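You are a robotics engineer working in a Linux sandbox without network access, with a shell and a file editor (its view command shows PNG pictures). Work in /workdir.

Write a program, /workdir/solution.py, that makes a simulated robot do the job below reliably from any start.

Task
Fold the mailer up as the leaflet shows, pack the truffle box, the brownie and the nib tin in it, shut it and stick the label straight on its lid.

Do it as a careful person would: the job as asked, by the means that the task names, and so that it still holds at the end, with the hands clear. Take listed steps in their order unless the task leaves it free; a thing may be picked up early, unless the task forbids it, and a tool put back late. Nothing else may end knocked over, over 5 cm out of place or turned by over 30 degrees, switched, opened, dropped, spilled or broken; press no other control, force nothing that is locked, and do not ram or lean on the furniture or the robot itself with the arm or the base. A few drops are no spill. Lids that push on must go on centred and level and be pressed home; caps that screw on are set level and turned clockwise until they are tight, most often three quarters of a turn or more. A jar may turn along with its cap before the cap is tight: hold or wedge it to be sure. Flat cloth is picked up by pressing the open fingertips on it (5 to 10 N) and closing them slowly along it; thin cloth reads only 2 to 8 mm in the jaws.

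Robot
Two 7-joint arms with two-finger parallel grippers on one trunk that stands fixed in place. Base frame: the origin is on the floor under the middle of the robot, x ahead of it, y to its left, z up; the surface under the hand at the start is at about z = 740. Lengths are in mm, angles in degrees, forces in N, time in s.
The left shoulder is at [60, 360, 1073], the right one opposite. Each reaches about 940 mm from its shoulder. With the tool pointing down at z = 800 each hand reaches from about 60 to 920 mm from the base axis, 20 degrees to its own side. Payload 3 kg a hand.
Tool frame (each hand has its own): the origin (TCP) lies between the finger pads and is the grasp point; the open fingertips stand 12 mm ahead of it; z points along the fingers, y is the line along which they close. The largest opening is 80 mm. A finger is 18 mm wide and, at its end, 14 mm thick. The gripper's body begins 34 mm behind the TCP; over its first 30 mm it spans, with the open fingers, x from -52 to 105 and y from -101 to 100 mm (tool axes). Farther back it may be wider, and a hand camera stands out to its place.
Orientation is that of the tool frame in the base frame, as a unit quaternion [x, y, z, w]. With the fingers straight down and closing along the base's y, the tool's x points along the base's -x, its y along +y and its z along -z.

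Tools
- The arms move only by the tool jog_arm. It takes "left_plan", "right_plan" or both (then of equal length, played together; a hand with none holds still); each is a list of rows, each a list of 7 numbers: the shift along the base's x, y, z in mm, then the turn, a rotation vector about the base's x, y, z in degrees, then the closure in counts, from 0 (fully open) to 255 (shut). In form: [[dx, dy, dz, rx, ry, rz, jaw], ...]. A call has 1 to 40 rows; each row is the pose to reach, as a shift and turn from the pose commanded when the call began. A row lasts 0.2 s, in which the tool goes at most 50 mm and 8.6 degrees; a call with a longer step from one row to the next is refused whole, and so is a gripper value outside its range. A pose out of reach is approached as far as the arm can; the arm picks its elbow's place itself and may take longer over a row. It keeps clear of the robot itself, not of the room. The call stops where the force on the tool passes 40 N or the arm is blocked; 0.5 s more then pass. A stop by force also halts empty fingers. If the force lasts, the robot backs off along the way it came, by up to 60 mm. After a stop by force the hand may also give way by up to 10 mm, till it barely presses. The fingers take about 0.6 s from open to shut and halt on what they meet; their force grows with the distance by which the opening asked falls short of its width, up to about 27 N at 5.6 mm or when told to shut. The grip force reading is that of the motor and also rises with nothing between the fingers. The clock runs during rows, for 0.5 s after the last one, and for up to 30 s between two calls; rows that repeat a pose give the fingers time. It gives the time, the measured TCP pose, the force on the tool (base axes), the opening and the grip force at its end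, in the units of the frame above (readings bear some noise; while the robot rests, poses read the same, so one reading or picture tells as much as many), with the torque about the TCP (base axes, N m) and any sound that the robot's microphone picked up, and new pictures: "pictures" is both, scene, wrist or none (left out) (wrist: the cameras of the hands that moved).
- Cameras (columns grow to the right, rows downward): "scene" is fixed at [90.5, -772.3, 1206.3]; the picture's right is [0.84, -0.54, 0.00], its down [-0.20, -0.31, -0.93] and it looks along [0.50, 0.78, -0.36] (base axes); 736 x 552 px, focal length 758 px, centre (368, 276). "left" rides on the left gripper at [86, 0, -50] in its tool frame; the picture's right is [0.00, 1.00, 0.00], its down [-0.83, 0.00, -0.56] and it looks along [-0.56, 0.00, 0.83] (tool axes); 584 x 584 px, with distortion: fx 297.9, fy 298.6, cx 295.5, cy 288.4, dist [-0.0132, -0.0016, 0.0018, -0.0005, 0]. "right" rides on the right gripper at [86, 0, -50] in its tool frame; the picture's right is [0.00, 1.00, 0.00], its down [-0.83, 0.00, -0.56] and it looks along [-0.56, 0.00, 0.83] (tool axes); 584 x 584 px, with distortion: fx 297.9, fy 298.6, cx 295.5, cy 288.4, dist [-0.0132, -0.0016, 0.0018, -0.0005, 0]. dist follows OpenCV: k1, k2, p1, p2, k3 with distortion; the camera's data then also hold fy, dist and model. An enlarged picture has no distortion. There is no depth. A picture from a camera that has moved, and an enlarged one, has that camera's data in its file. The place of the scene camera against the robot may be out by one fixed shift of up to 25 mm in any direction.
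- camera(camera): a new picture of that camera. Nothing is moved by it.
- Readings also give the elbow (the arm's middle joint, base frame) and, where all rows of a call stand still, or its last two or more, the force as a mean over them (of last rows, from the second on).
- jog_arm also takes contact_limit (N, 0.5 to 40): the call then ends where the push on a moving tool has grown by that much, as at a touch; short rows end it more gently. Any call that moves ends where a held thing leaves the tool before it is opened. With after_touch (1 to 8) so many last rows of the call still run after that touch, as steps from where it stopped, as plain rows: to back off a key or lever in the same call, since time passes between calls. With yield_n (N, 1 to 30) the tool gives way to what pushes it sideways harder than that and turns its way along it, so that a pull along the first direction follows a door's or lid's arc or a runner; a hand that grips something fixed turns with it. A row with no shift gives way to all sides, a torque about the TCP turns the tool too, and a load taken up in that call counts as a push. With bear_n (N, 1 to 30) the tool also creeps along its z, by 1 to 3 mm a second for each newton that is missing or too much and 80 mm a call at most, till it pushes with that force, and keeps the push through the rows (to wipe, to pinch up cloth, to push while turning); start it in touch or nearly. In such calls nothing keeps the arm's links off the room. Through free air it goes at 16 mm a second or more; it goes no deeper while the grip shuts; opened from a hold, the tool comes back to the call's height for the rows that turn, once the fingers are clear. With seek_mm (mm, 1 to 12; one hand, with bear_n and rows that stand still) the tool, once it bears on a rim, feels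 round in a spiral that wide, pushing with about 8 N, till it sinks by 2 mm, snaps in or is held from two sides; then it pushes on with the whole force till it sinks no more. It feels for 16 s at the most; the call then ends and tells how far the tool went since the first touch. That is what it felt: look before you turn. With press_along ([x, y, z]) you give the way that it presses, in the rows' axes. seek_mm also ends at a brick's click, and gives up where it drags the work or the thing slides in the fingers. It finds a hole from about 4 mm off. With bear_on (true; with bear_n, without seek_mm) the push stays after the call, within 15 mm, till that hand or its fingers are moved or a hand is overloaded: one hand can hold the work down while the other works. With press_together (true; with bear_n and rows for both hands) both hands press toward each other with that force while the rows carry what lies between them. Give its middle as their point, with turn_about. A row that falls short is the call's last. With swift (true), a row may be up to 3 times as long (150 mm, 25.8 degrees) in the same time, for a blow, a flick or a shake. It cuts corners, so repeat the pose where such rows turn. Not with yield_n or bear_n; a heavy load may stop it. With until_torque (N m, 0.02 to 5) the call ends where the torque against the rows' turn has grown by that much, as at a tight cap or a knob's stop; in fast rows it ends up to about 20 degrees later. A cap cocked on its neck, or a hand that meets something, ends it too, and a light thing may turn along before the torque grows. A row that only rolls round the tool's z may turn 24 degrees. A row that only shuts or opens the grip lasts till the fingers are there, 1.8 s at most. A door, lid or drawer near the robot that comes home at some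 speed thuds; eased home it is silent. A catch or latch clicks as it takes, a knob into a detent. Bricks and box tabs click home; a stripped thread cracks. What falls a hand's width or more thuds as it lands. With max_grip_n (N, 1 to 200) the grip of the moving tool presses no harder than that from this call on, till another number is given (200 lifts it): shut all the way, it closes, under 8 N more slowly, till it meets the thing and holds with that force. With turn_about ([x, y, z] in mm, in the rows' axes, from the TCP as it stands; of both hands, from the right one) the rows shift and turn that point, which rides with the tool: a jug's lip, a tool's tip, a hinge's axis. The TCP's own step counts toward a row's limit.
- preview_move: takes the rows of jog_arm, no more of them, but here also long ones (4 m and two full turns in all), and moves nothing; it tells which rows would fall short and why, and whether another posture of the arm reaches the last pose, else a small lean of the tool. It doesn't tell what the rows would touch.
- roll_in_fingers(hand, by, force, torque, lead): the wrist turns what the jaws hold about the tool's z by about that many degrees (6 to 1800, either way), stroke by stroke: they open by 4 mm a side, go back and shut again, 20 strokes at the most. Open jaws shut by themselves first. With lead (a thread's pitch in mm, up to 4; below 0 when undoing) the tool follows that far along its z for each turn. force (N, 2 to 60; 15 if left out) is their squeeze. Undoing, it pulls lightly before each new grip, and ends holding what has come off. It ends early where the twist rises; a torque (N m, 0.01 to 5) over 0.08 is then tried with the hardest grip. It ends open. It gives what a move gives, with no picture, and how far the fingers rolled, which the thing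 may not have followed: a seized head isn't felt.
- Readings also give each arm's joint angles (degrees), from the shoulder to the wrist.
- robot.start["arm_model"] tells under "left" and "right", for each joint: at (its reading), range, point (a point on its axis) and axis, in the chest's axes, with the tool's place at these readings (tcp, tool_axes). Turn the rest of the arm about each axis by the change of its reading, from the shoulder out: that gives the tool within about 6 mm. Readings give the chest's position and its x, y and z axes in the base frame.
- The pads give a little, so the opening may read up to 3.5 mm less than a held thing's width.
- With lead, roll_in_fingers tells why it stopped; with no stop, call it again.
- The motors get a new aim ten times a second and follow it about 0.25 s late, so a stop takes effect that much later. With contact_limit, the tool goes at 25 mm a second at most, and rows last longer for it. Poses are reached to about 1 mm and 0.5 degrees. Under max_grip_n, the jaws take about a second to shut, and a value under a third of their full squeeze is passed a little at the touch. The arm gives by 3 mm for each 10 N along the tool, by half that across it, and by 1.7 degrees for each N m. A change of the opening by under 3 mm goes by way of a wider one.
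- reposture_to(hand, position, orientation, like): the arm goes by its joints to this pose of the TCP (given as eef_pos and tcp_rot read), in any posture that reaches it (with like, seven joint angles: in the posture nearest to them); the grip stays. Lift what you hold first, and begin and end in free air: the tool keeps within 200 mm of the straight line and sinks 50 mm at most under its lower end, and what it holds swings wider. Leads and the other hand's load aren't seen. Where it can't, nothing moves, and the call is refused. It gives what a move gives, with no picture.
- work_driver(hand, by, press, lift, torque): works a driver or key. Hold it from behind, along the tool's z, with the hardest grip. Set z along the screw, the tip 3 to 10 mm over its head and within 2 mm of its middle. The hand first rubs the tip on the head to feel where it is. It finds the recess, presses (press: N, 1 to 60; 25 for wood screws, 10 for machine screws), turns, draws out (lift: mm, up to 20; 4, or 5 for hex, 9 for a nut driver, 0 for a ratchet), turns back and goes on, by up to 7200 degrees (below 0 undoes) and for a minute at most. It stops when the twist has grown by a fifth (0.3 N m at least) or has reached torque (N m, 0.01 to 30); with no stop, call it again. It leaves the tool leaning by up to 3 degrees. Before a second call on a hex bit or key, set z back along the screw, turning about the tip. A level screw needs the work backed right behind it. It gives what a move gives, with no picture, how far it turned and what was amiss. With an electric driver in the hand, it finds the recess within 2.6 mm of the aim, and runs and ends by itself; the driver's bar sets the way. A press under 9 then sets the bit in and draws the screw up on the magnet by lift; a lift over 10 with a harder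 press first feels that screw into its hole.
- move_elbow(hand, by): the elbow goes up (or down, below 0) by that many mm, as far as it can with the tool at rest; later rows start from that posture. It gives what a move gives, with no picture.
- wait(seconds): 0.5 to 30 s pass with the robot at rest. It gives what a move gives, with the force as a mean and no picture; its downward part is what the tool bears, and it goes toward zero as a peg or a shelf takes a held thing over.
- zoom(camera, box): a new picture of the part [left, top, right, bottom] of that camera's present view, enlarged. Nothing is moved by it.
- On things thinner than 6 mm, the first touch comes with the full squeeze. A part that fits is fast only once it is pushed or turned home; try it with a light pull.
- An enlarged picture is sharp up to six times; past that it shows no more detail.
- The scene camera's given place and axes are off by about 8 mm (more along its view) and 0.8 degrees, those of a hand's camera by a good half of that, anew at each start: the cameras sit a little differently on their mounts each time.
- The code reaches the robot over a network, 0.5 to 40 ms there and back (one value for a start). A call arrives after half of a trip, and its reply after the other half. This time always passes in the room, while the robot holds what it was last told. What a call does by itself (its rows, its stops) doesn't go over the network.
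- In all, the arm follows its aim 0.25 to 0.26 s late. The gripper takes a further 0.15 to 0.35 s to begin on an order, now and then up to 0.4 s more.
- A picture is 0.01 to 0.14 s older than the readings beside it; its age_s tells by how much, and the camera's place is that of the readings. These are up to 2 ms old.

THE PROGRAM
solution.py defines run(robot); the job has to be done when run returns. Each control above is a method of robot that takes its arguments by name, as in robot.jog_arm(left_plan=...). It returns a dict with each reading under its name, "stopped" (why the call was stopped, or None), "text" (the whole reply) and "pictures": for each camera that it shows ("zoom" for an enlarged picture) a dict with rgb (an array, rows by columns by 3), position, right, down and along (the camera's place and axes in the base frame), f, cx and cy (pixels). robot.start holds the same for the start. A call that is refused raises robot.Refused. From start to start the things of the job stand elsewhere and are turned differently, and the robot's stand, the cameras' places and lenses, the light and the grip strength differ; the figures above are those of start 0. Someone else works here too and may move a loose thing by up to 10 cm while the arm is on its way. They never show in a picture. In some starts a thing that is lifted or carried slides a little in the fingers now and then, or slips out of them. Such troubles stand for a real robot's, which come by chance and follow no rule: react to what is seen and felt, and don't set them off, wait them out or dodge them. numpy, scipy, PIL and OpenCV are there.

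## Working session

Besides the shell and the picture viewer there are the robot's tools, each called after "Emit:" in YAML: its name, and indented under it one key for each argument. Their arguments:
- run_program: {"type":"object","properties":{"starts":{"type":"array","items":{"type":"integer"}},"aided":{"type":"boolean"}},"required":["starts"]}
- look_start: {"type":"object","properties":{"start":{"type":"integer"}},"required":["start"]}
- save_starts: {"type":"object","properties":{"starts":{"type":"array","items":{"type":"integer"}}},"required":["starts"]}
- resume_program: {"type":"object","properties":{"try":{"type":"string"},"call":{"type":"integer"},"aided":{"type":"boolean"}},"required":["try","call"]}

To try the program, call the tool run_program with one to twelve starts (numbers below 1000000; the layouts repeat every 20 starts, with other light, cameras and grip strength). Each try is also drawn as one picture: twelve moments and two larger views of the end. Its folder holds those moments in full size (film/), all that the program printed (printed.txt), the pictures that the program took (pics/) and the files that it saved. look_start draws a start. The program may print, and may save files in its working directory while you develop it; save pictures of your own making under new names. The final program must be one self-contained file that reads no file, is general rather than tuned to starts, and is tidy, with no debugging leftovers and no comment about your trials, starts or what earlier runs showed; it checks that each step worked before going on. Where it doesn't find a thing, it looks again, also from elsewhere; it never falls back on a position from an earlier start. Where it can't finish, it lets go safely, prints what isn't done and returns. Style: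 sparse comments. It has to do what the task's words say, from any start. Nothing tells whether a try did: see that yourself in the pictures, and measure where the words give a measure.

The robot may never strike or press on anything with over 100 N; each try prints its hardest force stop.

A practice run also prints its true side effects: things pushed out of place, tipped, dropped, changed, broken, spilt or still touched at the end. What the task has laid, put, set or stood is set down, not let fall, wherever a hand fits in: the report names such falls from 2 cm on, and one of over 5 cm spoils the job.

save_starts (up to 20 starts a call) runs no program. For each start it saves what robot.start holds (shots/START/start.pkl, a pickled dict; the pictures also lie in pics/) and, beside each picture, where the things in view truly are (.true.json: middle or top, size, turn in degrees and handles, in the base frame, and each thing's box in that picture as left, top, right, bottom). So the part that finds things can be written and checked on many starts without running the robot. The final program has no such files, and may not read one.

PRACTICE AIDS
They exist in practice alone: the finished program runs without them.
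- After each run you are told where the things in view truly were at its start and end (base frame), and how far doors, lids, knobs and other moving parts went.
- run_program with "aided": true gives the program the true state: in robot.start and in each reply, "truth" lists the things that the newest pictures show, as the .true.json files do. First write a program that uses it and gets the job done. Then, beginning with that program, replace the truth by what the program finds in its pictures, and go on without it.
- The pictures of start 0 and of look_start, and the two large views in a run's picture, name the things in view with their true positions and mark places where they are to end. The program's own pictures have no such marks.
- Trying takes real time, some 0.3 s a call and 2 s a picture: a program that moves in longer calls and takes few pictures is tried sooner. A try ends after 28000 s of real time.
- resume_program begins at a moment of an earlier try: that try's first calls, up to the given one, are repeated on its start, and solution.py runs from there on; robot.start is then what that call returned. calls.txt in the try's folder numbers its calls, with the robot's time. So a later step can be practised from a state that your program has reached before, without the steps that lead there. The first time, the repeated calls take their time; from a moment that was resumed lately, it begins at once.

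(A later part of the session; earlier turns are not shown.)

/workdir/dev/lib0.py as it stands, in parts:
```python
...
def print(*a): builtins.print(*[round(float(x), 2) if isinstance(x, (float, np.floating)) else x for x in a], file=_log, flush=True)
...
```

Emit:
run_program:
  starts: [100,101,102,103,104,105,106,107,108,109]
  aided: true

```text
start 100: the program ran to its end; ended at 14 s after 12 calls; force stops 0; side effects: none; picture: runs/045_start100/film.png
truly, at the start (base frame, mm): mailer middle [365.0, -91.0, 741.0], turned -89.0 degrees; truffle box middle [608.0, 319.0, 770.0], turned -20.0 degrees; mailer inside top [369.0, -91.0, 743.0], turned -89.0 degrees; brownie middle [688.0, 290.0, 761.0], turned -17.0 degrees; nib tin middle [765.0, 262.0, 763.0], turned 70.0 degrees; label middle [544.0, -389.0, 815.0], turned -118.0 degrees; small beech board middle [688.0, 290.0, 746.0], turned 70.0 degrees; mailer right lid wing middle [540.0, -198.0, 741.0], turned to 0.0 degrees (shut 90.0, open 0.0); mailer left lid wing middle [536.0, 21.0, 741.0], turned to 0.0 degrees (shut 90.0, open 0.0); mailer right back ear middle [452.0, -210.0, 741.0], turned to 0.0 degrees (shut 90.0, open 0.0); label feeder middle [582.0, -409.0, 777.0], turned -118.0 degrees; mailer lid middle [537.0, -88.0, 741.0], turned to -0.0 degrees (shut 90.0, open 0.0); mailer leaflet middle [797.0, -147.0, 873.0], turned -86.0 degrees; mailer back wall middle [452.0, -90.0, 741.0], turned to -0.0 degrees (shut 90.0, open 0.0); mailer right outer wall middle [367.0, -220.0, 741.0], turned to -0.0 degrees (shut 90.0, open 0.0); mailer right wall top middle [368.0, -254.0, 741.0], turned to 0.0 degrees (shut 90.0, open 0.0)
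truly, at the end (base frame, mm): mailer middle [365.0, -91.0, 741.0], turned -89.0 degrees; truffle box middle [608.0, 319.0, 770.0], turned -20.0 degrees; mailer inside top [369.0, -91.0, 743.0], turned -89.0 degrees; brownie middle [688.0, 290.0, 761.0], turned -17.0 degrees; nib tin middle [765.0, 262.0, 763.0], turned 70.0 degrees; label middle [544.0, -389.0, 815.0], turned -118.0 degrees; mailer right inner wall middle [368.0, -287.0, 741.0], turned to 0.0 degrees (shut 90.0, open 0.0); mailer left inner wall middle [361.0, 105.0, 741.0], turned to 0.0 degrees (shut 90.0, open 0.0); mailer right wall top middle [368.0, -254.0, 741.0], turned to 0.0 degrees (shut 90.0, open 0.0); mailer left wall top middle [362.0, 72.0, 741.0], turned to 0.0 degrees (shut 90.0, open 0.0); mailer left back ear middle [448.0, 30.0, 741.0], turned to 0.0 degrees (shut 90.0, open 0.0); mailer right outer wall middle [367.0, -220.0, 741.0], turned to -0.0 degrees (shut 90.0, open 0.0); mailer left outer wall middle [362.0, 38.0, 741.0], turned to -0.0 degrees (shut 90.0, open 0.0); mailer right back ear middle [452.0, -210.0, 741.0], turned to 0.0 degrees (shut 90.0, open 0.0); mailer left lid wing middle [536.0, 21.0, 741.0], turned to 0.0 degrees (shut 90.0, open 0.0); mailer right lid wing middle [540.0, -198.0, 741.0], turned to 0.0 degrees (shut 90.0, open 0.0)
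truly, parts that move: mailer right lid wing turns from 90 (shut) to 0 (open) degrees: 0 at the start, 0 to 0 on the way, 0 at the end; mailer left lid wing turns from 90 (shut) to 0 (open) degrees: 0 at the start, 0 to 0 on the way, 0 at the end; mailer right back ear turns from 90 (shut) to 0 (open) degrees: 0 at the start, 0 to 0 on the way, 0 at the end; mailer lid turns from 90 (shut) to 0 (open) degrees: -0 at the start, -0 to -0 on the way, -0 at the end; mailer back wall turns from 90 (shut) to 0 (open) degrees: -0 at the start, -0 to -0 on the way, -0 at the end; mailer right outer wall turns from 90 (shut) to 0 (open) degrees: -0 at the start, -0 to -0 on the way, -0 at the end; mailer right wall top turns from 90 (shut) to 0 (open) degrees: 0 at the start, 0 to 0 on the way, 0 at the end; mailer left back ear turns from 90 (shut) to 0 (open) degrees: 0 at the start, 0 to 0 on the way, 0 at the end

start 101: the program ran to its end; ended at 14 s after 12 calls; force stops 0; side effects: none; picture: runs/045_start101/film.png
truly, at the start (base frame, mm): mailer middle [353.0, 95.0, 741.0], turned -98.0 degrees; truffle box middle [574.0, 489.0, 770.0], turned -54.0 degrees; mailer inside top [357.0, 95.0, 743.0], turned -98.0 degrees; brownie middle [623.0, 421.0, 761.0], turned -51.0 degrees; nib tin middle [672.0, 354.0, 763.0], turned 36.0 degrees; label middle [501.0, -352.0, 815.0], turned -70.0 degrees; mailer right back ear middle [422.0, -35.0, 741.0], turned to 0.0 degrees (shut 90.0, open 0.0); mailer right outer wall middle [336.0, -33.0, 741.0], turned to -0.0 degrees (shut 90.0, open 0.0); mailer right wall top middle [332.0, -66.0, 741.0], turned to 0.0 degrees (shut 90.0, open 0.0); mailer right lid wing middle [510.0, -37.0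, 741.0], turned to 0.0 degrees (shut 90.0, open 0.0); mailer right inner wall middle [327.0, -99.0, 741.0], turned to 0.0 degrees (shut 90.0, open 0.0); mailer back wall middle [440.0, 83.0, 741.0], turned to -0.0 degrees (shut 90.0, open 0.0); mailer lid middle [524.0, 72.0, 741.0], turned to -0.0 degrees (shut 90.0, open 0.0); mailer right front ear middle [252.0, -12.0, 741.0], turned to -0.0 degrees (shut 90.0, open 0.0); mailer left inner wall middle [380.0, 290.0, 741.0], turned to 0.0 degrees (shut 90.0, open 0.0); mailer front wall middle [267.0, 107.0, 741.0], turned to 0.0 degrees (shut 90.0, open 0.0)
truly, at the end (base frame, mm): mailer middle [353.0, 95.0, 741.0], turned -98.0 degrees; truffle box middle [574.0, 489.0, 770.0], turned -54.0 degrees; mailer inside top [357.0, 95.0, 743.0], turned -98.0 degrees; brownie middle [623.0, 421.0, 761.0], turned -51.0 degrees; nib tin middle [672.0, 354.0, 763.0], turned 36.0 degrees; label middle [501.0, -352.0, 815.0], turned -70.0 degrees; mailer left inner wall middle [380.0, 290.0, 741.0], turned to 0.0 degrees (shut 90.0, open 0.0); mailer left wall top middle [375.0, 257.0, 741.0], turned to 0.0 degrees (shut 90.0, open 0.0); mailer left outer wall middle [371.0, 223.0, 741.0], turned to -0.0 degrees (shut 90.0, open 0.0); mailer right back ear middle [422.0, -35.0, 741.0], turned to 0.0 degrees (shut 90.0, open 0.0); mailer right inner wall middle [327.0, -99.0, 741.0], turned to 0.0 degrees (shut 90.0, open 0.0); mailer right wall top middle [332.0, -66.0, 741.0], turned to 0.0 degrees (shut 90.0, open 0.0); mailer left back ear middle [454.0, 202.0, 741.0], turned to 0.0 degrees (shut 90.0, open 0.0); mailer right outer wall middle [336.0, -33.0, 741.0], turned to -0.0 degrees (shut 90.0, open 0.0);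 mailer right lid wing middle [510.0, -37.0, 741.0], turned to 0.0 degrees (shut 90.0, open 0.0); mailer left front ear middle [285.0, 225.0, 741.0], turned to -0.0 degrees (shut 90.0, open 0.0)
truly, parts that move: mailer right back ear turns from 90 (shut) to 0 (open) degrees: 0 at the start, 0 to 0 on the way, 0 at the end; mailer right outer wall turns from 90 (shut) to 0 (open) degrees: -0 at the start, -0 to -0 on the way, -0 at the end; mailer right wall top turns from 90 (shut) to 0 (open) degrees: 0 at the start, 0 to 0 on the way, 0 at the end; mailer right lid wing turns from 90 (shut) to 0 (open) degrees: 0 at the start, 0 to 0 on the way, 0 at the end; mailer right inner wall turns from 90 (shut) to 0 (open) degrees: 0 at the start, 0 to 0 on the way, 0 at the end; mailer back wall turns from 90 (shut) to 0 (open) degrees: -0 at the start, -0 to -0 on the way, -0 at the end; mailer lid turns from 90 (shut) to 0 (open) degrees: -0 at the start, -0 to -0 on the way, -0 at the end; mailer right front ear turns from 90 (shut) to 0 (open) degrees: -0 at the start, -0 to -0 on the way, -0 at the end

start 102: the program ran to its end; ended at 14 s after 12 calls; force stops 0; side effects: none; picture: runs/045_start102/film.png
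truly, at the start (base frame, mm): mailer middle [388.0, -58.0, 741.0], turned -68.0 degrees; truffle box middle [657.0, 183.0, 770.0], turned 89.0 degrees; mailer inside top [391.0, -56.0, 743.0], turned -68.0 degrees; brownie middle [659.0, 268.0, 761.0], turned 92.0 degrees; nib tin middle [660.0, 350.0, 763.0], turned 179.0 degrees; label middle [568.0, -399.0, 815.0], turned -88.0 degrees; label feeder middle [611.0, -397.0, 777.0], turned -88.0 degrees; mailer right inner wall middle [462.0, -239.0, 741.0], turned to 0.0 degrees (shut 90.0, open 0.0); mailer right back ear middle [512.0, -136.0, 741.0], turned to 0.0 degrees (shut 90.0, open 0.0); mailer right lid wing middle [589.0, -93.0, 741.0], turned to 0.0 degrees (shut 90.0, open 0.0); mailer right wall top middle [450.0, -208.0, 741.0], turned to 0.0 degrees (shut 90.0, open 0.0); mailer leaflet middle [848.0, -146.0, 873.0], turned -100.0 degrees; mailer right outer wall middle [437.0, -177.0, 741.0], turned to -0.0 degrees (shut 90.0, open 0.0); mailer left lid wing middle [506.0, 109.0, 741.0], turned to 0.0 degrees (shut 90.0, open 0.0); mailer left back ear middle [421.0, 86.0, 741.0], turned to 0.0 degrees (shut 90.0, open 0.0); small beech board middle [659.0, 268.0, 746.0], turned 179.0 degrees
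truly, at the end (base frame, mm): mailer middle [388.0, -58.0, 741.0], turned -68.0 degrees; truffle box middle [657.0, 183.0, 770.0], turned 89.0 degrees; mailer inside top [391.0, -56.0, 743.0], turned -68.0 degrees; brownie middle [659.0, 268.0, 761.0], turned 92.0 degrees; nib tin middle [660.0, 350.0, 763.0], turned 179.0 degrees; label middle [568.0, -399.0, 815.0], turned -88.0 degrees; mailer right wall top middle [450.0, -208.0, 741.0], turned to 0.0 degrees (shut 90.0, open 0.0); mailer right inner wall middle [462.0, -239.0, 741.0], turned to 0.0 degrees (shut 90.0, open 0.0); mailer right outer wall middle [437.0, -177.0, 741.0], turned to -0.0 degrees (shut 90.0, open 0.0); mailer left back ear middle [421.0, 86.0, 741.0], turned to 0.0 degrees (shut 90.0, open 0.0); mailer left lid wing middle [506.0, 109.0, 741.0], turned to 0.0 degrees (shut 90.0, open 0.0); mailer right front ear middle [354.0, -201.0, 741.0], turned to -0.0 degrees (shut 90.0, open 0.0); mailer right back ear middle [512.0, -136.0, 741.0], turned to 0.0 degrees (shut 90.0, open 0.0); mailer left wall top middle [325.0, 93.0, 741.0], turned to 0.0 degrees (shut 90.0, open 0.0); mailer left inner wall middle [313.0, 124.0, 741.0], turned to 0.0 degrees (shut 90.0, open 0.0); mailer left outer wall middle [338.0, 62.0, 741.0], turned to -0.0 degrees (shut 90.0, open 0.0)
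truly, parts that move: mailer right inner wall turns from 90 (shut) to 0 (open) degrees: 0 at the start, 0 to 0 on the way, 0 at the end; mailer right back ear turns from 90 (shut) to 0 (open) degrees: 0 at the start, 0 to 0 on the way, 0 at the end; mailer right lid wing turns from 90 (shut) to 0 (open) degrees: 0 at the start, 0 to 0 on the way, 0 at the end; mailer right wall top turns from 90 (shut) to 0 (open) degrees: 0 at the start, 0 to 0 on the way, 0 at the end; mailer right outer wall turns from 90 (shut) to 0 (open) degrees: -0 at the start, -0 to -0 on the way, -0 at the end; mailer left lid wing turns from 90 (shut) to 0 (open) degrees: 0 at the start, 0 to 0 on the way, 0 at the end; mailer left back ear turns from 90 (shut) to 0 (open) degrees: 0 at the start, 0 to 0 on the way, 0 at the end; mailer back wall turns from 90 (shut) to 0 (open) degrees: -0 at the start, -0 to -0 on the way, -0 at the end

start 103: the program ran to its end; ended at 14 s after 12 calls; force stops 0; side effects: none; picture: runs/045_start103/film.png
truly, at the start (base frame, mm): mailer middle [468.0, -3.0, 741.0], turned -111.0 degrees; truffle box middle [679.0, 226.0, 770.0], turned 128.0 degrees; mailer inside top [472.0, -4.0, 743.0], turned -111.0 degrees; brownie middle [627.0, 293.0, 761.0], turned 131.0 degrees; nib tin middle [577.0, 358.0, 763.0], turned -142.0 degrees; label middle [606.0, -349.0, 815.0], turned -108.0 degrees; mailer tuck flap middle [706.0, -93.0, 741.0], turned to -0.0 degrees (shut 90.0, open 0.0); mailer right lid wing middle [592.0, -166.0, 741.0], turned to 0.0 degrees (shut 90.0, open 0.0); mailer leaflet middle [884.0, -66.0, 873.0], turned -88.0 degrees; mailer lid middle [630.0, -64.0, 741.0], turned to -0.0 degrees (shut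 90.0, open 0.0); mailer left inner wall middle [538.0, 181.0, 741.0], turned to 0.0 degrees (shut 90.0, open 0.0); small beech board middle [627.0, 293.0, 746.0], turned -142.0 degrees; label feeder middle [647.0, -362.0, 777.0], turned -108.0 degrees; mailer right back ear middle [506.0, -145.0, 741.0], turned to 0.0 degrees (shut 90.0, open 0.0); mailer left wall top middle [526.0, 150.0, 741.0], turned to 0.0 degrees (shut 90.0, open 0.0); mailer back wall middle [550.0, -34.0, 741.0], turned to -0.0 degrees (shut 90.0, open 0.0)
truly, at the end (base frame, mm): mailer middle [468.0, -3.0, 741.0], turned -111.0 degrees; truffle box middle [679.0, 226.0, 770.0], turned 128.0 degrees; mailer inside top [472.0, -4.0, 743.0], turned -111.0 degrees; brownie middle [627.0, 293.0, 761.0], turned 131.0 degrees; nib tin middle [577.0, 358.0, 763.0], turned -142.0 degrees; label middle [606.0, -349.0, 815.0], turned -108.0 degrees; mailer left wall top middle [526.0, 150.0, 741.0], turned to 0.0 degrees (shut 90.0, open 0.0); mailer left inner wall middle [538.0, 181.0, 741.0], turned to 0.0 degrees (shut 90.0, open 0.0); mailer left outer wall middle [514.0, 118.0, 741.0], turned to -0.0 degrees (shut 90.0, open 0.0); mailer right back ear middle [506.0, -145.0, 741.0], turned to 0.0 degrees (shut 90.0, open 0.0); mailer right lid wing middle [592.0, -166.0, 741.0], turned to 0.0 degrees (shut 90.0, open 0.0); mailer left front ear middle [431.0, 140.0, 741.0], turned to -0.0 degrees (shut 90.0, open 0.0); mailer right wall top middle [411.0, -155.0, 741.0], turned to 0.0 degrees (shut 90.0, open 0.0); mailer right inner wall middle [399.0, -186.0, 741.0], turned to 0.0 degrees (shut 90.0, open 0.0); mailer left back ear middle [591.0, 79.0, 741.0], turned to 0.0 degrees (shut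 90.0, open 0.0); mailer right outer wall middle [423.0, -123.0, 741.0], turned to -0.0 degrees (shut 90.0, open 0.0)
truly, parts that move: mailer tuck flap turns from 90 (shut) to 0 (open) degrees: -0 at the start, -0 to -0 on the way, -0 at the end; mailer right lid wing turns from 90 (shut) to 0 (open) degrees: 0 at the start, 0 to 0 on the way, 0 at the end; mailer lid turns from 90 (shut) to 0 (open) degrees: -0 at the start, -0 to -0 on the way, -0 at the end; mailer left inner wall turns from 90 (shut) to 0 (open) degrees: 0 at the start, 0 to 0 on the way, 0 at the end; mailer right back ear turns from 90 (shut) to 0 (open) degrees: 0 at the start, 0 to 0 on the way, 0 at the end; mailer left wall top turns from 90 (shut) to 0 (open) degrees: 0 at the start, 0 to 0 on the way, 0 at the end; mailer back wall turns from 90 (shut) to 0 (open) degrees: -0 at the start, -0 to -0 on the way, -0 at the end; mailer right outer wall turns from 90 (shut) to 0 (open) degrees: -0 at the start, -0 to -0 on the way, -0 at the end

start 104: the program ran to its end; ended at 14 s after 12 calls; force stops 0; side effects: none; picture: runs/045_start104/film.png
truly, at the start (base frame, mm): mailer middle [585.0, -106.0, 741.0], turned 34.0 degrees; truffle box middle [623.0, 248.0, 770.0], turned 138.0 degrees; mailer inside top [583.0, -103.0, 743.0], turned 34.0 degrees; brownie middle [561.0, 305.0, 761.0], turned 141.0 degrees; nib tin middle [500.0, 360.0, 763.0], turned -132.0 degrees; label middle [617.0, -383.0, 815.0], turned -89.0 degrees; small beech board middle [561.0, 305.0, 746.0], turned -132.0 degrees; mailer right lid wing middle [580.0, 99.0, 741.0], turned to 0.0 degrees (shut 90.0, open 0.0); mailer left wall top middle [450.0, -197.0, 741.0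], turned to 0.0 degrees (shut 90.0, open 0.0); mailer left outer wall middle [478.0, -178.0, 741.0], turned to -0.0 degrees (shut 90.0, open 0.0); mailer left inner wall middle [422.0, -215.0, 741.0], turned to 0.0 degrees (shut 90.0, open 0.0); mailer left front ear middle [533.0, -244.0, 741.0], turned to -0.0 degrees (shut 90.0, open 0.0); mailer left back ear middle [438.0, -102.0, 741.0], turned to 0.0 degrees (shut 90.0, open 0.0); mailer right back ear middle [637.0, 32.0, 741.0], turned to 0.0 degrees (shut 90.0, open 0.0); mailer tuck flap middle [444.0, 105.0, 741.0], turned to -0.0 degrees (shut 90.0, open 0.0); mailer front wall middle [634.0, -178.0, 741.0], turned to 0.0 degrees (shut 90.0, open 0.0)
truly, at the end (base frame, mm): mailer middle [585.0, -106.0, 741.0], turned 34.0 degrees; truffle box middle [623.0, 248.0, 770.0], turned 138.0 degrees; mailer inside top [583.0, -103.0, 743.0], turned 34.0 degrees; brownie middle [561.0, 305.0, 761.0], turned 141.0 degrees; nib tin middle [500.0, 360.0, 763.0], turned -132.0 degrees; label middle [617.0, -383.0, 815.0], turned -89.0 degrees; mailer left front ear middle [533.0, -244.0, 741.0], turned to -0.0 degrees (shut 90.0, open 0.0); mailer right lid wing middle [580.0, 99.0, 741.0], turned to 0.0 degrees (shut 90.0, open 0.0); mailer front wall middle [634.0, -178.0, 741.0], turned to 0.0 degrees (shut 90.0, open 0.0); mailer lid middle [489.0, 37.0, 741.0], turned to -0.0 degrees (shut 90.0, open 0.0); mailer left outer wall middle [478.0, -178.0, 741.0], turned to -0.0 degrees (shut 90.0, open 0.0); mailer tuck flap middle [444.0, 105.0, 741.0], turned to -0.0 degrees (shut 90.0, open 0.0); label feeder middle [660.0, -383.0, 777.0], turned -89.0 degrees; mailer left wall top middle [450.0, -197.0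, 741.0], turned to 0.0 degrees (shut 90.0, open 0.0); mailer right back ear middle [637.0, 32.0, 741.0], turned to 0.0 degrees (shut 90.0, open 0.0); mailer left inner wall middle [422.0, -215.0, 741.0], turned to 0.0 degrees (shut 90.0, open 0.0)
truly, parts that move: mailer right lid wing turns from 90 (shut) to 0 (open) degrees: 0 at the start, 0 to 0 on the way, 0 at the end; mailer left wall top turns from 90 (shut) to 0 (open) degrees: 0 at the start, 0 to 0 on the way, 0 at the end; mailer left outer wall turns from 90 (shut) to 0 (open) degrees: -0 at the start, -0 to -0 on the way, -0 at the end; mailer left inner wall turns from 90 (shut) to 0 (open) degrees: 0 at the start, 0 to 0 on the way, 0 at the end; mailer left front ear turns from 90 (shut) to 0 (open) degrees: -0 at the start, -0 to -0 on the way, -0 at the end; mailer left back ear turns from 90 (shut) to 0 (open) degrees: 0 at the start, 0 to 0 on the way, 0 at the end; mailer right back ear turns from 90 (shut) to 0 (open) degrees: 0 at the start, 0 to 0 on the way, 0 at the end; mailer tuck flap turns from 90 (shut) to 0 (open) degrees: -0 at the start, -0 to -0 on the way, -0 at the end

start 105: the program ran to its end; ended at 14 s after 12 calls; force stops 0; side effects: none; picture: runs/045_start105/film.png
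truly, at the start (base frame, mm): mailer middle [419.0, -48.0, 741.0], turned -77.0 degrees; truffle box middle [597.0, 241.0, 770.0], turned 164.0 degrees; mailer inside top [422.0, -47.0, 743.0], turned -77.0 degrees; brownie middle [515.0, 264.0, 761.0], turned 167.0 degrees; nib tin middle [436.0, 287.0, 763.0], turned -106.0 degrees; label middle [540.0, -391.0, 815.0], turned -95.0 degrees; small beech board middle [515.0, 264.0, 746.0], turned -106.0 degrees; mailer right back ear middle [529.0, -145.0, 741.0], turned to 0.0 degrees (shut 90.0, open 0.0); mailer right lid wing middle [612.0, -115.0, 741.0], turned to 0.0 degrees (shut 90.0, open 0.0); mailer left inner wall middle [374.0, 143.0, 741.0], turned to 0.0 degrees (shut 90.0, open 0.0); mailer right outer wall middle [448.0, -174.0, 741.0], turned to -0.0 degrees (shut 90.0, open 0.0); mailer right wall top middle [456.0, -207.0, 741.0], turned to 0.0 degrees (shut 90.0, open 0.0); mailer back wall middle [503.0, -28.0, 741.0], turned to -0.0 degrees (shut 90.0, open 0.0); mailer lid middle [587.0, -9.0, 741.0], turned to -0.0 degrees (shut 90.0, open 0.0); mailer left back ear middle [475.0, 88.0, 741.0], turned to 0.0 degrees (shut 90.0, open 0.0); mailer right inner wall middle [463.0, -239.0, 741.0], turned to 0.0 degrees (shut 90.0, open 0.0)
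truly, at the end (base frame, mm): mailer middle [419.0, -48.0, 741.0], turned -77.0 degrees; truffle box middle [597.0, 241.0, 770.0], turned 164.0 degrees; mailer inside top [422.0, -47.0, 743.0], turned -77.0 degrees; brownie middle [515.0, 264.0, 761.0], turned 167.0 degrees; nib tin middle [436.0, 287.0, 763.0], turned -106.0 degrees; label middle [540.0, -391.0, 815.0], turned -95.0 degrees; mailer right inner wall middle [463.0, -239.0, 741.0], turned to 0.0 degrees (shut 90.0, open 0.0); mailer right wall top middle [456.0, -207.0, 741.0], turned to 0.0 degrees (shut 90.0, open 0.0); mailer right outer wall middle [448.0, -174.0, 741.0], turned to -0.0 degrees (shut 90.0, open 0.0); mailer left back ear middle [475.0, 88.0, 741.0], turned to 0.0 degrees (shut 90.0, open 0.0); mailer left inner wall middle [374.0, 143.0, 741.0], turned to 0.0 degrees (shut 90.0, open 0.0); mailer left wall top middle [381.0, 111.0, 741.0], turned to 0.0 degrees (shut 90.0, open 0.0); mailer right back ear middle [529.0, -145.0, 741.0], turned to 0.0 degrees (shut 90.0, open 0.0); mailer left outer wall middle [389.0, 78.0, 741.0], turned to -0.0 degrees (shut 90.0, open 0.0); mailer left lid wing middle [562.0, 98.0, 741.0], turned to 0.0 degrees (shut 90.0, open 0.0); small beech board middle [515.0, 264.0, 746.0], turned -106.0 degrees
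truly, parts that move: mailer right back ear turns from 90 (shut) to 0 (open) degrees: 0 at the start, 0 to 0 on the way, 0 at the end; mailer right lid wing turns from 90 (shut) to 0 (open) degrees: 0 at the start, 0 to 0 on the way, 0 at the end; mailer left inner wall turns from 90 (shut) to 0 (open) degrees: 0 at the start, 0 to 0 on the way, 0 at the end; mailer right outer wall turns from 90 (shut) to 0 (open) degrees: -0 at the start, -0 to -0 on the way, -0 at the end; mailer right wall top turns from 90 (shut) to 0 (open) degrees: 0 at the start, 0 to 0 on the way, 0 at the end; mailer back wall turns from 90 (shut) to 0 (open) degrees: -0 at the start, -0 to -0 on the way, -0 at the end; mailer lid turns from 90 (shut) to 0 (open) degrees: -0 at the start, -0 to -0 on the way, -0 at the end; mailer left back ear turns from 90 (shut) to 0 (open) degrees: 0 at the start, 0 to 0 on the way, 0 at the end

start 106: the program ran to its end; ended at 14 s after 12 calls; force stops 0; side effects: none; picture: runs/045_start106/film.png
truly, at the start (base frame, mm): mailer middle [570.0, -112.0, 741.0], turned 46.0 degrees; truffle box middle [547.0, 356.0, 770.0], turned 27.0 degrees; mailer inside top [567.0, -109.0, 743.0], turned 46.0 degrees; brownie middle [623.0, 394.0, 761.0], turned 30.0 degrees; nib tin middle [697.0, 431.0, 763.0], turned 117.0 degrees; label middle [599.0, -327.0, 815.0], turned -104.0 degrees; mailer left outer wall middle [480.0, -204.0, 741.0], turned to -0.0 degrees (shut 90.0, open 0.0); mailer left wall top middle [456.0, -228.0, 741.0], turned to 0.0 degrees (shut 90.0, open 0.0); mailer left back ear middle [425.0, -138.0, 741.0], turned to 0.0 degrees (shut 90.0, open 0.0); mailer left front ear middle [548.0, -258.0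, 741.0], turned to -0.0 degrees (shut 90.0, open 0.0); mailer left inner wall middle [433.0, -252.0, 741.0], turned to 0.0 degrees (shut 90.0, open 0.0); mailer back wall middle [508.0, -51.0, 741.0], turned to -0.0 degrees (shut 90.0, open 0.0); mailer front wall middle [632.0, -173.0, 741.0], turned to 0.0 degrees (shut 90.0, open 0.0); small beech board middle [623.0, 394.0, 746.0], turned 117.0 degrees; mailer left lid wing middle [370.0, -69.0, 741.0], turned to 0.0 degrees (shut 90.0, open 0.0); label feeder middle [640.0, -337.0, 777.0], turned -104.0 degrees
truly, at the end (base frame, mm): mailer middle [570.0, -112.0, 741.0], turned 46.0 degrees; truffle box middle [547.0, 356.0, 770.0], turned 27.0 degrees; mailer inside top [567.0, -109.0, 743.0], turned 46.0 degrees; brownie middle [623.0, 394.0, 761.0], turned 30.0 degrees; nib tin middle [697.0, 431.0, 763.0], turned 117.0 degrees; label middle [599.0, -327.0, 815.0], turned -104.0 degrees; mailer left front ear middle [548.0, -258.0, 741.0], turned to -0.0 degrees (shut 90.0, open 0.0); mailer right lid wing middle [523.0, 87.0, 741.0], turned to 0.0 degrees (shut 90.0, open 0.0); label feeder middle [640.0, -337.0, 777.0], turned -104.0 degrees; mailer left outer wall middle [480.0, -204.0, 741.0], turned to -0.0 degrees (shut 90.0, open 0.0); mailer left wall top middle [456.0, -228.0, 741.0], turned to 0.0 degrees (shut 90.0, open 0.0); mailer right back ear middle [593.0, 34.0, 741.0], turned to 0.0 degrees (shut 90.0, open 0.0); mailer left inner wall middle [433.0, -252.0, 741.0], turned to 0.0 degrees (shut 90.0, open 0.0); mailer front wall middle [632.0, -173.0, 741.0], turned to 0.0 degrees (shut 90.0, open 0.0); mailer lid middle [447.0, 9.0, 741.0], turned to -0.0 degrees (shut 90.0, open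 0.0); mailer tuck flap middle [389.0, 66.0, 741.0], turned to -0.0 degrees (shut 90.0, open 0.0)
truly, parts that move: mailer left outer wall turns from 90 (shut) to 0 (open) degrees: -0 at the start, -0 to -0 on the way, -0 at the end; mailer left wall top turns from 90 (shut) to 0 (open) degrees: 0 at the start, 0 to 0 on the way, 0 at the end; mailer left back ear turns from 90 (shut) to 0 (open) degrees: 0 at the start, 0 to 0 on the way, 0 at the end; mailer left front ear turns from 90 (shut) to 0 (open) degrees: -0 at the start, -0 to -0 on the way, -0 at the end; mailer left inner wall turns from 90 (shut) to 0 (open) degrees: 0 at the start, 0 to 0 on the way, 0 at the end; mailer back wall turns from 90 (shut) to 0 (open) degrees: -0 at the start, -0 to -0 on the way, -0 at the end; mailer front wall turns from 90 (shut) to 0 (open) degrees: 0 at the start, 0 to 0 on the way, 0 at the end; mailer left lid wing turns from 90 (shut) to 0 (open) degrees: 0 at the start, 0 to 0 on the way, 0 at the end

start 107: the program ran to its end; ended at 14 s after 12 calls; force stops 0; side effects: none; picture: runs/045_start107/film.png
truly, at the start (base frame, mm): mailer middle [569.0, -58.0, 741.0], turned -129.0 degrees; truffle box middle [595.0, 358.0, 770.0], turned -78.0 degrees; mailer inside top [572.0, -61.0, 743.0], turned -129.0 degrees; brownie middle [613.0, 275.0, 761.0], turned -75.0 degrees; nib tin middle [631.0, 195.0, 763.0], turned 12.0 degrees; label middle [603.0, -460.0, 815.0], turned -61.0 degrees; mailer right back ear middle [560.0, -206.0, 741.0], turned to 0.0 degrees (shut 90.0, open 0.0); mailer right inner wall middle [445.0, -211.0, 741.0], turned to 0.0 degrees (shut 90.0, open 0.0); mailer right wall top middle [466.0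, -185.0, 741.0], turned to 0.0 degrees (shut 90.0, open 0.0); mailer right outer wall middle [487.0, -159.0, 741.0], turned to -0.0 degrees (shut 90.0, open 0.0); mailer right lid wing middle [634.0, -253.0, 741.0], turned to 0.0 degrees (shut 90.0, open 0.0); mailer right front ear middle [426.0, -98.0, 741.0], turned to -0.0 degrees (shut 90.0, open 0.0); mailer back wall middle [636.0, -113.0, 741.0], turned to -0.0 degrees (shut 90.0, open 0.0); label feeder middle [640.0, -439.0, 777.0], turned -61.0 degrees; mailer lid middle [703.0, -167.0, 741.0], turned to -0.0 degrees (shut 90.0, open 0.0); small beech board middle [613.0, 275.0, 746.0], turned 12.0 degrees
truly, at the end (base frame, mm): mailer middle [569.0, -58.0, 741.0], turned -129.0 degrees; truffle box middle [595.0, 358.0, 770.0], turned -78.0 degrees; mailer inside top [572.0, -61.0, 743.0], turned -129.0 degrees; brownie middle [613.0, 275.0, 761.0], turned -75.0 degrees; nib tin middle [631.0, 195.0, 763.0], turned 12.0 degrees; label middle [603.0, -460.0, 815.0], turned -61.0 degrees; mailer right lid wing middle [634.0, -253.0, 741.0], turned to 0.0 degrees (shut 90.0, open 0.0); mailer left front ear middle [577.0, 89.0, 741.0], turned to -0.0 degrees (shut 90.0, open 0.0); mailer left wall top middle [671.0, 68.0, 741.0], turned to 0.0 degrees (shut 90.0, open 0.0); mailer left outer wall middle [650.0, 42.0, 741.0], turned to -0.0 degrees (shut 90.0, open 0.0); mailer right back ear middle [560.0, -206.0, 741.0], turned to 0.0 degrees (shut 90.0, open 0.0); mailer left inner wall middle [692.0, 94.0, 741.0], turned to 0.0 degrees (shut 90.0, open 0.0); label feeder middle [640.0, -439.0, 777.0], turned -61.0 degrees; mailer lid middle [703.0, -167.0, 741.0], turned to -0.0 degrees (shut 90.0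, open 0.0); mailer front wall middle [501.0, -4.0, 741.0], turned to 0.0 degrees (shut 90.0, open 0.0); mailer left back ear middle [711.0, -19.0, 741.0], turned to 0.0 degrees (shut 90.0, open 0.0)
truly, parts that move: mailer right back ear turns from 90 (shut) to 0 (open) degrees: 0 at the start, 0 to 0 on the way, 0 at the end; mailer right inner wall turns from 90 (shut) to 0 (open) degrees: 0 at the start, 0 to 0 on the way, 0 at the end; mailer right wall top turns from 90 (shut) to 0 (open) degrees: 0 at the start, 0 to 0 on the way, 0 at the end; mailer right outer wall turns from 90 (shut) to 0 (open) degrees: -0 at the start, -0 to -0 on the way, -0 at the end; mailer right lid wing turns from 90 (shut) to 0 (open) degrees: 0 at the start, 0 to 0 on the way, 0 at the end; mailer right front ear turns from 90 (shut) to 0 (open) degrees: -0 at the start, -0 to -0 on the way, -0 at the end; mailer back wall turns from 90 (shut) to 0 (open) degrees: -0 at the start, -0 to -0 on the way, -0 at the end; mailer lid turns from 90 (shut) to 0 (open) degrees: -0 at the start, -0 to -0 on the way, -0 at the end

start 108: the program ran to its end; ended at 14 s after 12 calls; force stops 0; side effects: none; picture: runs/045_start108/film.png
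truly, at the start (base frame, mm): mailer middle [466.0, 15.0, 741.0], turned -112.0 degrees; truffle box middle [739.0, 457.0, 770.0], turned -106.0 degrees; mailer inside top [470.0, 14.0, 743.0], turned -112.0 degrees; brownie middle [716.0, 375.0, 761.0], turned -103.0 degrees; nib tin middle [694.0, 296.0, 763.0], turned -16.0 degrees; label middle [597.0, -343.0, 815.0], turned -80.0 degrees; mailer left front ear middle [432.0, 159.0, 741.0], turned to -0.0 degrees (shut 90.0, open 0.0); mailer left inner wall middle [540.0, 197.0, 741.0], turned to 0.0 degrees (shut 90.0, open 0.0); mailer left wall top middle [528.0, 166.0, 741.0], turned to 0.0 degrees (shut 90.0, open 0.0); mailer left outer wall middle [515.0, 135.0, 741.0], turned to -0.0 degrees (shut 90.0, open 0.0); mailer tuck flap middle [702.0, -80.0, 741.0], turned to -0.0 degrees (shut 90.0, open 0.0); mailer lid middle [626.0, -49.0, 741.0], turned to -0.0 degrees (shut 90.0, open 0.0); mailer right lid wing middle [586.0, -151.0, 741.0], turned to 0.0 degrees (shut 90.0, open 0.0); mailer left back ear middle [591.0, 94.0, 741.0], turned to 0.0 degrees (shut 90.0, open 0.0); mailer front wall middle [386.0, 48.0, 741.0], turned to 0.0 degrees (shut 90.0, open 0.0); mailer back wall middle [547.0, -17.0, 741.0], turned to -0.0 degrees (shut 90.0, open 0.0)
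truly, at the end (base frame, mm): mailer middle [466.0, 15.0, 741.0], turned -112.0 degrees; truffle box middle [739.0, 457.0, 770.0], turned -106.0 degrees; mailer inside top [470.0, 14.0, 743.0], turned -112.0 degrees; brownie middle [716.0, 375.0, 761.0], turned -103.0 degrees; nib tin middle [694.0, 296.0, 763.0], turned -16.0 degrees; label middle [597.0, -343.0, 815.0], turned -80.0 degrees; mailer left wall top middle [528.0, 166.0, 741.0], turned to 0.0 degrees (shut 90.0, open 0.0); mailer left inner wall middle [540.0, 197.0, 741.0], turned to 0.0 degrees (shut 90.0, open 0.0); mailer left outer wall middle [515.0, 135.0, 741.0], turned to -0.0 degrees (shut 90.0, open 0.0); mailer right back ear middle [501.0, -128.0, 741.0], turned to 0.0 degrees (shut 90.0, open 0.0); mailer left front ear middle [432.0, 159.0, 741.0], turned to -0.0 degrees (shut 90.0, open 0.0); mailer right lid wing middle [586.0, -151.0, 741.0], turned to 0.0 degrees (shut 90.0, open 0.0); mailer left back ear middle [591.0, 94.0, 741.0], turned to 0.0 degrees (shut 90.0, open 0.0); mailer right wall top middle [405.0, -136.0, 741.0], turned to 0.0 degrees (shut 90.0, open 0.0); mailer right inner wall middle [393.0, -166.0, 741.0], turned to 0.0 degrees (shut 90.0, open 0.0); mailer right outer wall middle [418.0, -104.0, 741.0], turned to -0.0 degrees (shut 90.0, open 0.0)
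truly, parts that move: mailer left front ear turns from 90 (shut) to 0 (open) degrees: -0 at the start, -0 to -0 on the way, -0 at the end; mailer left inner wall turns from 90 (shut) to 0 (open) degrees: 0 at the start, 0 to 0 on the way, 0 at the end; mailer left wall top turns from 90 (shut) to 0 (open) degrees: 0 at the start, 0 to 0 on the way, 0 at the end; mailer left outer wall turns from 90 (shut) to 0 (open) degrees: -0 at the start, -0 to -0 on the way, -0 at the end; mailer tuck flap turns from 90 (shut) to 0 (open) degrees: -0 at the start, -0 to -0 on the way, -0 at the end; mailer lid turns from 90 (shut) to 0 (open) degrees: -0 at the start, -0 to -0 on the way, -0 at the end; mailer right lid wing turns from 90 (shut) to 0 (open) degrees: 0 at the start, 0 to 0 on the way, 0 at the end; mailer left back ear turns from 90 (shut) to 0 (open) degrees: 0 at the start, 0 to 0 on the way, 0 at the end

start 109: the program ran to its end; ended at 14 s after 12 calls; force stops 0; side effects: none; picture: runs/045_start109/film.png
truly, at the start (base frame, mm): mailer middle [471.0, 13.0, 742.0], turned -110.0 degrees; truffle box middle [433.0, 288.0, 770.0], turned 14.0 degrees; mailer inside top [475.0, 12.0, 743.0], turned -110.0 degrees; brownie middle [515.0, 308.0, 761.0], turned 17.0 degrees; nib tin middle [595.0, 327.0, 763.0], turned 104.0 degrees; label middle [517.0, -383.0, 815.0], turned -75.0 degrees; mailer right lid wing middle [596.0, -149.0, 742.0], turned to 0.0 degrees (shut 90.0, open 0.0); mailer lid middle [633.0, -46.0, 742.0], turned to 0.0 degrees (shut 90.0, open 0.0); mailer right back ear middle [510.0, -129.0, 742.0], turned to -0.0 degrees (shut 90.0, open 0.0); mailer back wall middle [553.0, -17.0, 742.0], turned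 to -0.0 degrees (shut 90.0, open 0.0); mailer tuck flap middle [710.0, -74.0, 742.0], turned to 0.0 degrees (shut 90.0, open 0.0); mailer right outer wall middle [427.0, -108.0, 742.0], turned to -0.0 degrees (shut 90.0, open 0.0); mailer right wall top middle [415.0, -140.0, 742.0], turned to -0.0 degrees (shut 90.0, open 0.0); mailer left lid wing middle [671.0, 57.0, 742.0], turned to 0.0 degrees (shut 90.0, open 0.0); small beech board middle [515.0, 308.0, 746.0], turned 104.0 degrees; mailer left back ear middle [593.0, 96.0, 742.0], turned to 0.0 degrees (shut 90.0, open 0.0)
truly, at the end (base frame, mm): mailer middle [471.0, 13.0, 742.0], turned -110.0 degrees; truffle box middle [433.0, 288.0, 770.0], turned 14.0 degrees; mailer inside top [475.0, 12.0, 743.0], turned -110.0 degrees; brownie middle [515.0, 308.0, 761.0], turned 17.0 degrees; nib tin middle [595.0, 327.0, 763.0], turned 104.0 degrees; label middle [517.0, -383.0, 815.0], turned -75.0 degrees; mailer left wall top middle [527.0, 166.0, 742.0], turned to -0.0 degrees (shut 90.0, open 0.0); mailer left inner wall middle [538.0, 197.0, 742.0], turned to -0.0 degrees (shut 90.0, open 0.0); mailer left outer wall middle [515.0, 134.0, 742.0], turned to 0.0 degrees (shut 90.0, open 0.0); mailer right back ear middle [510.0, -129.0, 742.0], turned to -0.0 degrees (shut 90.0, open 0.0); mailer left front ear middle [432.0, 155.0, 741.0], turned to -0.0 degrees (shut 90.0, open 0.0); mailer right lid wing middle [596.0, -149.0, 742.0], turned to 0.0 degrees (shut 90.0, open 0.0); small beech board middle [515.0, 308.0, 746.0], turned 104.0 degrees; mailer right wall top middle [415.0, -140.0, 742.0], turned to -0.0 degrees (shut 90.0, open 0.0); mailer right inner wall middle [404.0, -171.0, 742.0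], turned to -0.0 degrees (shut 90.0, open 0.0); mailer left back ear middle [593.0, 96.0, 742.0], turned to 0.0 degrees (shut 90.0, open 0.0)
truly, parts that move: mailer right lid wing turns from 90 (shut) to 0 (open) degrees: 0 at the start, 0 to 0 on the way, 0 at the end; mailer lid turns from 90 (shut) to 0 (open) degrees: 0 at the start, 0 to 0 on the way, 0 at the end; mailer right back ear turns from 90 (shut) to 0 (open) degrees: -0 at the start, -0 to -0 on the way, -0 at the end; mailer back wall turns from 90 (shut) to 0 (open) degrees: -0 at the start, -0 to -0 on the way, -0 at the end; mailer tuck flap turns from 90 (shut) to 0 (open) degrees: 0 at the start, 0 to 0 on the way, 0 at the end; mailer right outer wall turns from 90 (shut) to 0 (open) degrees: -0 at the start, -0 to -0 on the way, -0 at the end; mailer right wall top turns from 90 (shut) to 0 (open) degrees: -0 at the start, -0 to -0 on the way, -0 at the end; mailer left lid wing turns from 90 (shut) to 0 (open) degrees: 0 at the start, 0 to 0 on the way, 0 at the end
```

```bash
cd /workdir; grep -h '!!\|elbow' runs/045_*/log.txt | cut -c1-200
```

```text
(no output)
```

```bash
cd /workdir; cat > /tmp/c.py <<'E'
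import pickle,glob,numpy as np,cv2
ims=[]
for f in sorted(glob.glob('/workdir/runs/045_start109/v*.pkl'))[:8]:
    d=pickle.load(open(f,'rb')); ims.append(np.asarray(d['pic']['rgb']))
ims=ims[:8]
s=pickle.load(open('/workdir/shots/9/start.pkl','rb')); ims[0]=s['pictures']['right']['rgb']
def cm(im):
    I=im.astype('f4'); c=(I[...,0]-I[...,2])/(I[...,0]+I[...,2]+20); return cv2.applyColorMap(np.clip(128+c*350,0,255).astype('u1'),cv2.COLORMAP_JET)
rows=[np.hstack([cv2.resize(x,(400,400),interpolation=cv2.INTER_AREA) for x in r]) for r in ([i[...,::-1] for i in ims[:4]],[cm(i) for i in ims[:4]],[i[...,::-1] for i in ims[4:]])]
cv2.imwrite('/tmp/m.png',np.vstack(rows))
for k in range(100,110):
    print(k,[int(np.median(pickle.load(open(f,'rb'))['pic']['rgb'])) for f in sorted(glob.glob(f'/workdir/runs/045_start{k}/v*.pkl'))],[int(100*(pickle.load(open(f,'rb'))['pic']['rgb'][...,0]>250).mean()) for f in sorted(glob.glob(f'/workdir/runs/045_start{k}/v*.pkl'))])
E
python3 /tmp/c.py; cat dev/plan.py | head -21
```

```text
100 [102, 110, 101, 125, 118, 119, 122, 109] [0, 0, 0, 0, 0, 0, 0, 0]
101 [122, 131, 137, 129, 134, 122, 139, 127] [0, 0, 0, 0, 0, 0, 0, 0]
102 [100, 121, 111, 120, 121, 125, 129, 108] [0, 0, 0, 0, 0, 0, 2, 0]
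103 [99, 94, 103, 100, 105, 96, 112, 92] [0, 0, 0, 0, 0, 0, 0, 0]
104 [116, 105, 118, 119, 134, 122, 126, 115] [0, 0, 0, 0, 1, 0, 5, 0]
105 [77, 117, 76, 117, 85, 122, 84, 118] [0, 0, 0, 0, 0, 2, 0, 0]
106 [110, 115, 121, 151, 135, 143, 109, 122] [0, 0, 0, 2, 0, 2, 0, 0]
107 [133, 135, 135, 144, 161, 140, 134, 149] [0, 0, 0, 0, 3, 0, 5, 2]
108 [125, 112, 140, 120, 139, 128, 159, 108] [0, 0, 4, 0, 1, 2, 3, 0]
109 [103, 113, 119, 121, 122, 124, 120, 115] [0, 0, 0, 0, 0, 0, 0, 0]
import json,glob,numpy as np,cv2
ims=[]
def R(a): a=np.radians(a); return np.array([[np.cos(a),-np.sin(a)],[np.sin(a),np.cos(a)]])
half=[(-116.5,0),(-116.5,122),(-99,146),(-59,146),(-59,98),(-57,98),(-53,166),(-50,229),(50,229),(53,166),(57,98),(59,98),(59,146),(99,146),(114.5,122),(117,87),(137,119),(165,138),(201,138),(220,87),(227,81),(281,81),(281,0)]
out=np.array(half+[(u,-v) for u,v in half[::-1]])
for k in range(20):
    T={}
    for f in glob.glob(f'/workdir/shots/{k}/pics/*.true.json'):
        for t in json.load(open(f))['things']: T[t['name']]=t
    im=np.full((300,380,3),255,np.uint8)
    px=lambda P:np.int32(np.c_[190-P[:,1]/3,300-(P[:,0]-150)/3])
    for x in range(200,1100,100): cv2.line(im,*map(tuple,px(np.array([[x,-600],[x,600]]))),(225,225,225) if x!=500 else (160,160,160))
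    for y in range(-500,600,100): cv2.line(im,*map(tuple,px(np.array([[0,y],[1100,y]]))),(225,225,225) if y else (160,160,160))
    def box(c,s,a,col): cv2.polylines(im,[px(np.array([[-1,-1],[1,-1],[1,1],[-1,1]])*np.array(s[:2])/2@R(a).T+c[:2])],True,col,2)
    for n,col in (('truffle box',(200,0,200)),('brownie',(0,200,220)),('nib tin',(0,150,0)),('label',(200,100,0)),('mailer leaflet',(0,0,200))):
        if n in T: box(np.array(T[n]['centre']),T[n]['size'],T[n]['yaw'],col)
    if 'brownie' in T: box(np.array(T['brownie']['centre']),[140,260],T['nib tin']['yaw'] if 'nib tin' in T else T['brownie']['yaw']+90,(0,120,200))
    if 'label' in T: box(np.array(T['label']['centre'][:2])+R(T['label']['yaw'])@[0,43],[120,118],T['label']['yaw'],(0,0,0))
    m=T['mailer']; cv2.polylines(im,[px(out@R(m['yaw']+90).T+m['centre'][:2])],True,(40,80,140),1)
    cv2.putText(im,str(k),(5,20),0,.7,(0,0,0),2); cv2.rectangle(im,(0,0),(379,299),(0,0,0)); ims.append(im)
cv2.imwrite('/tmp/plan.png',np.vstack([np.hstack(ims[i*5:i*5+5]) for i in range(4)]))
```

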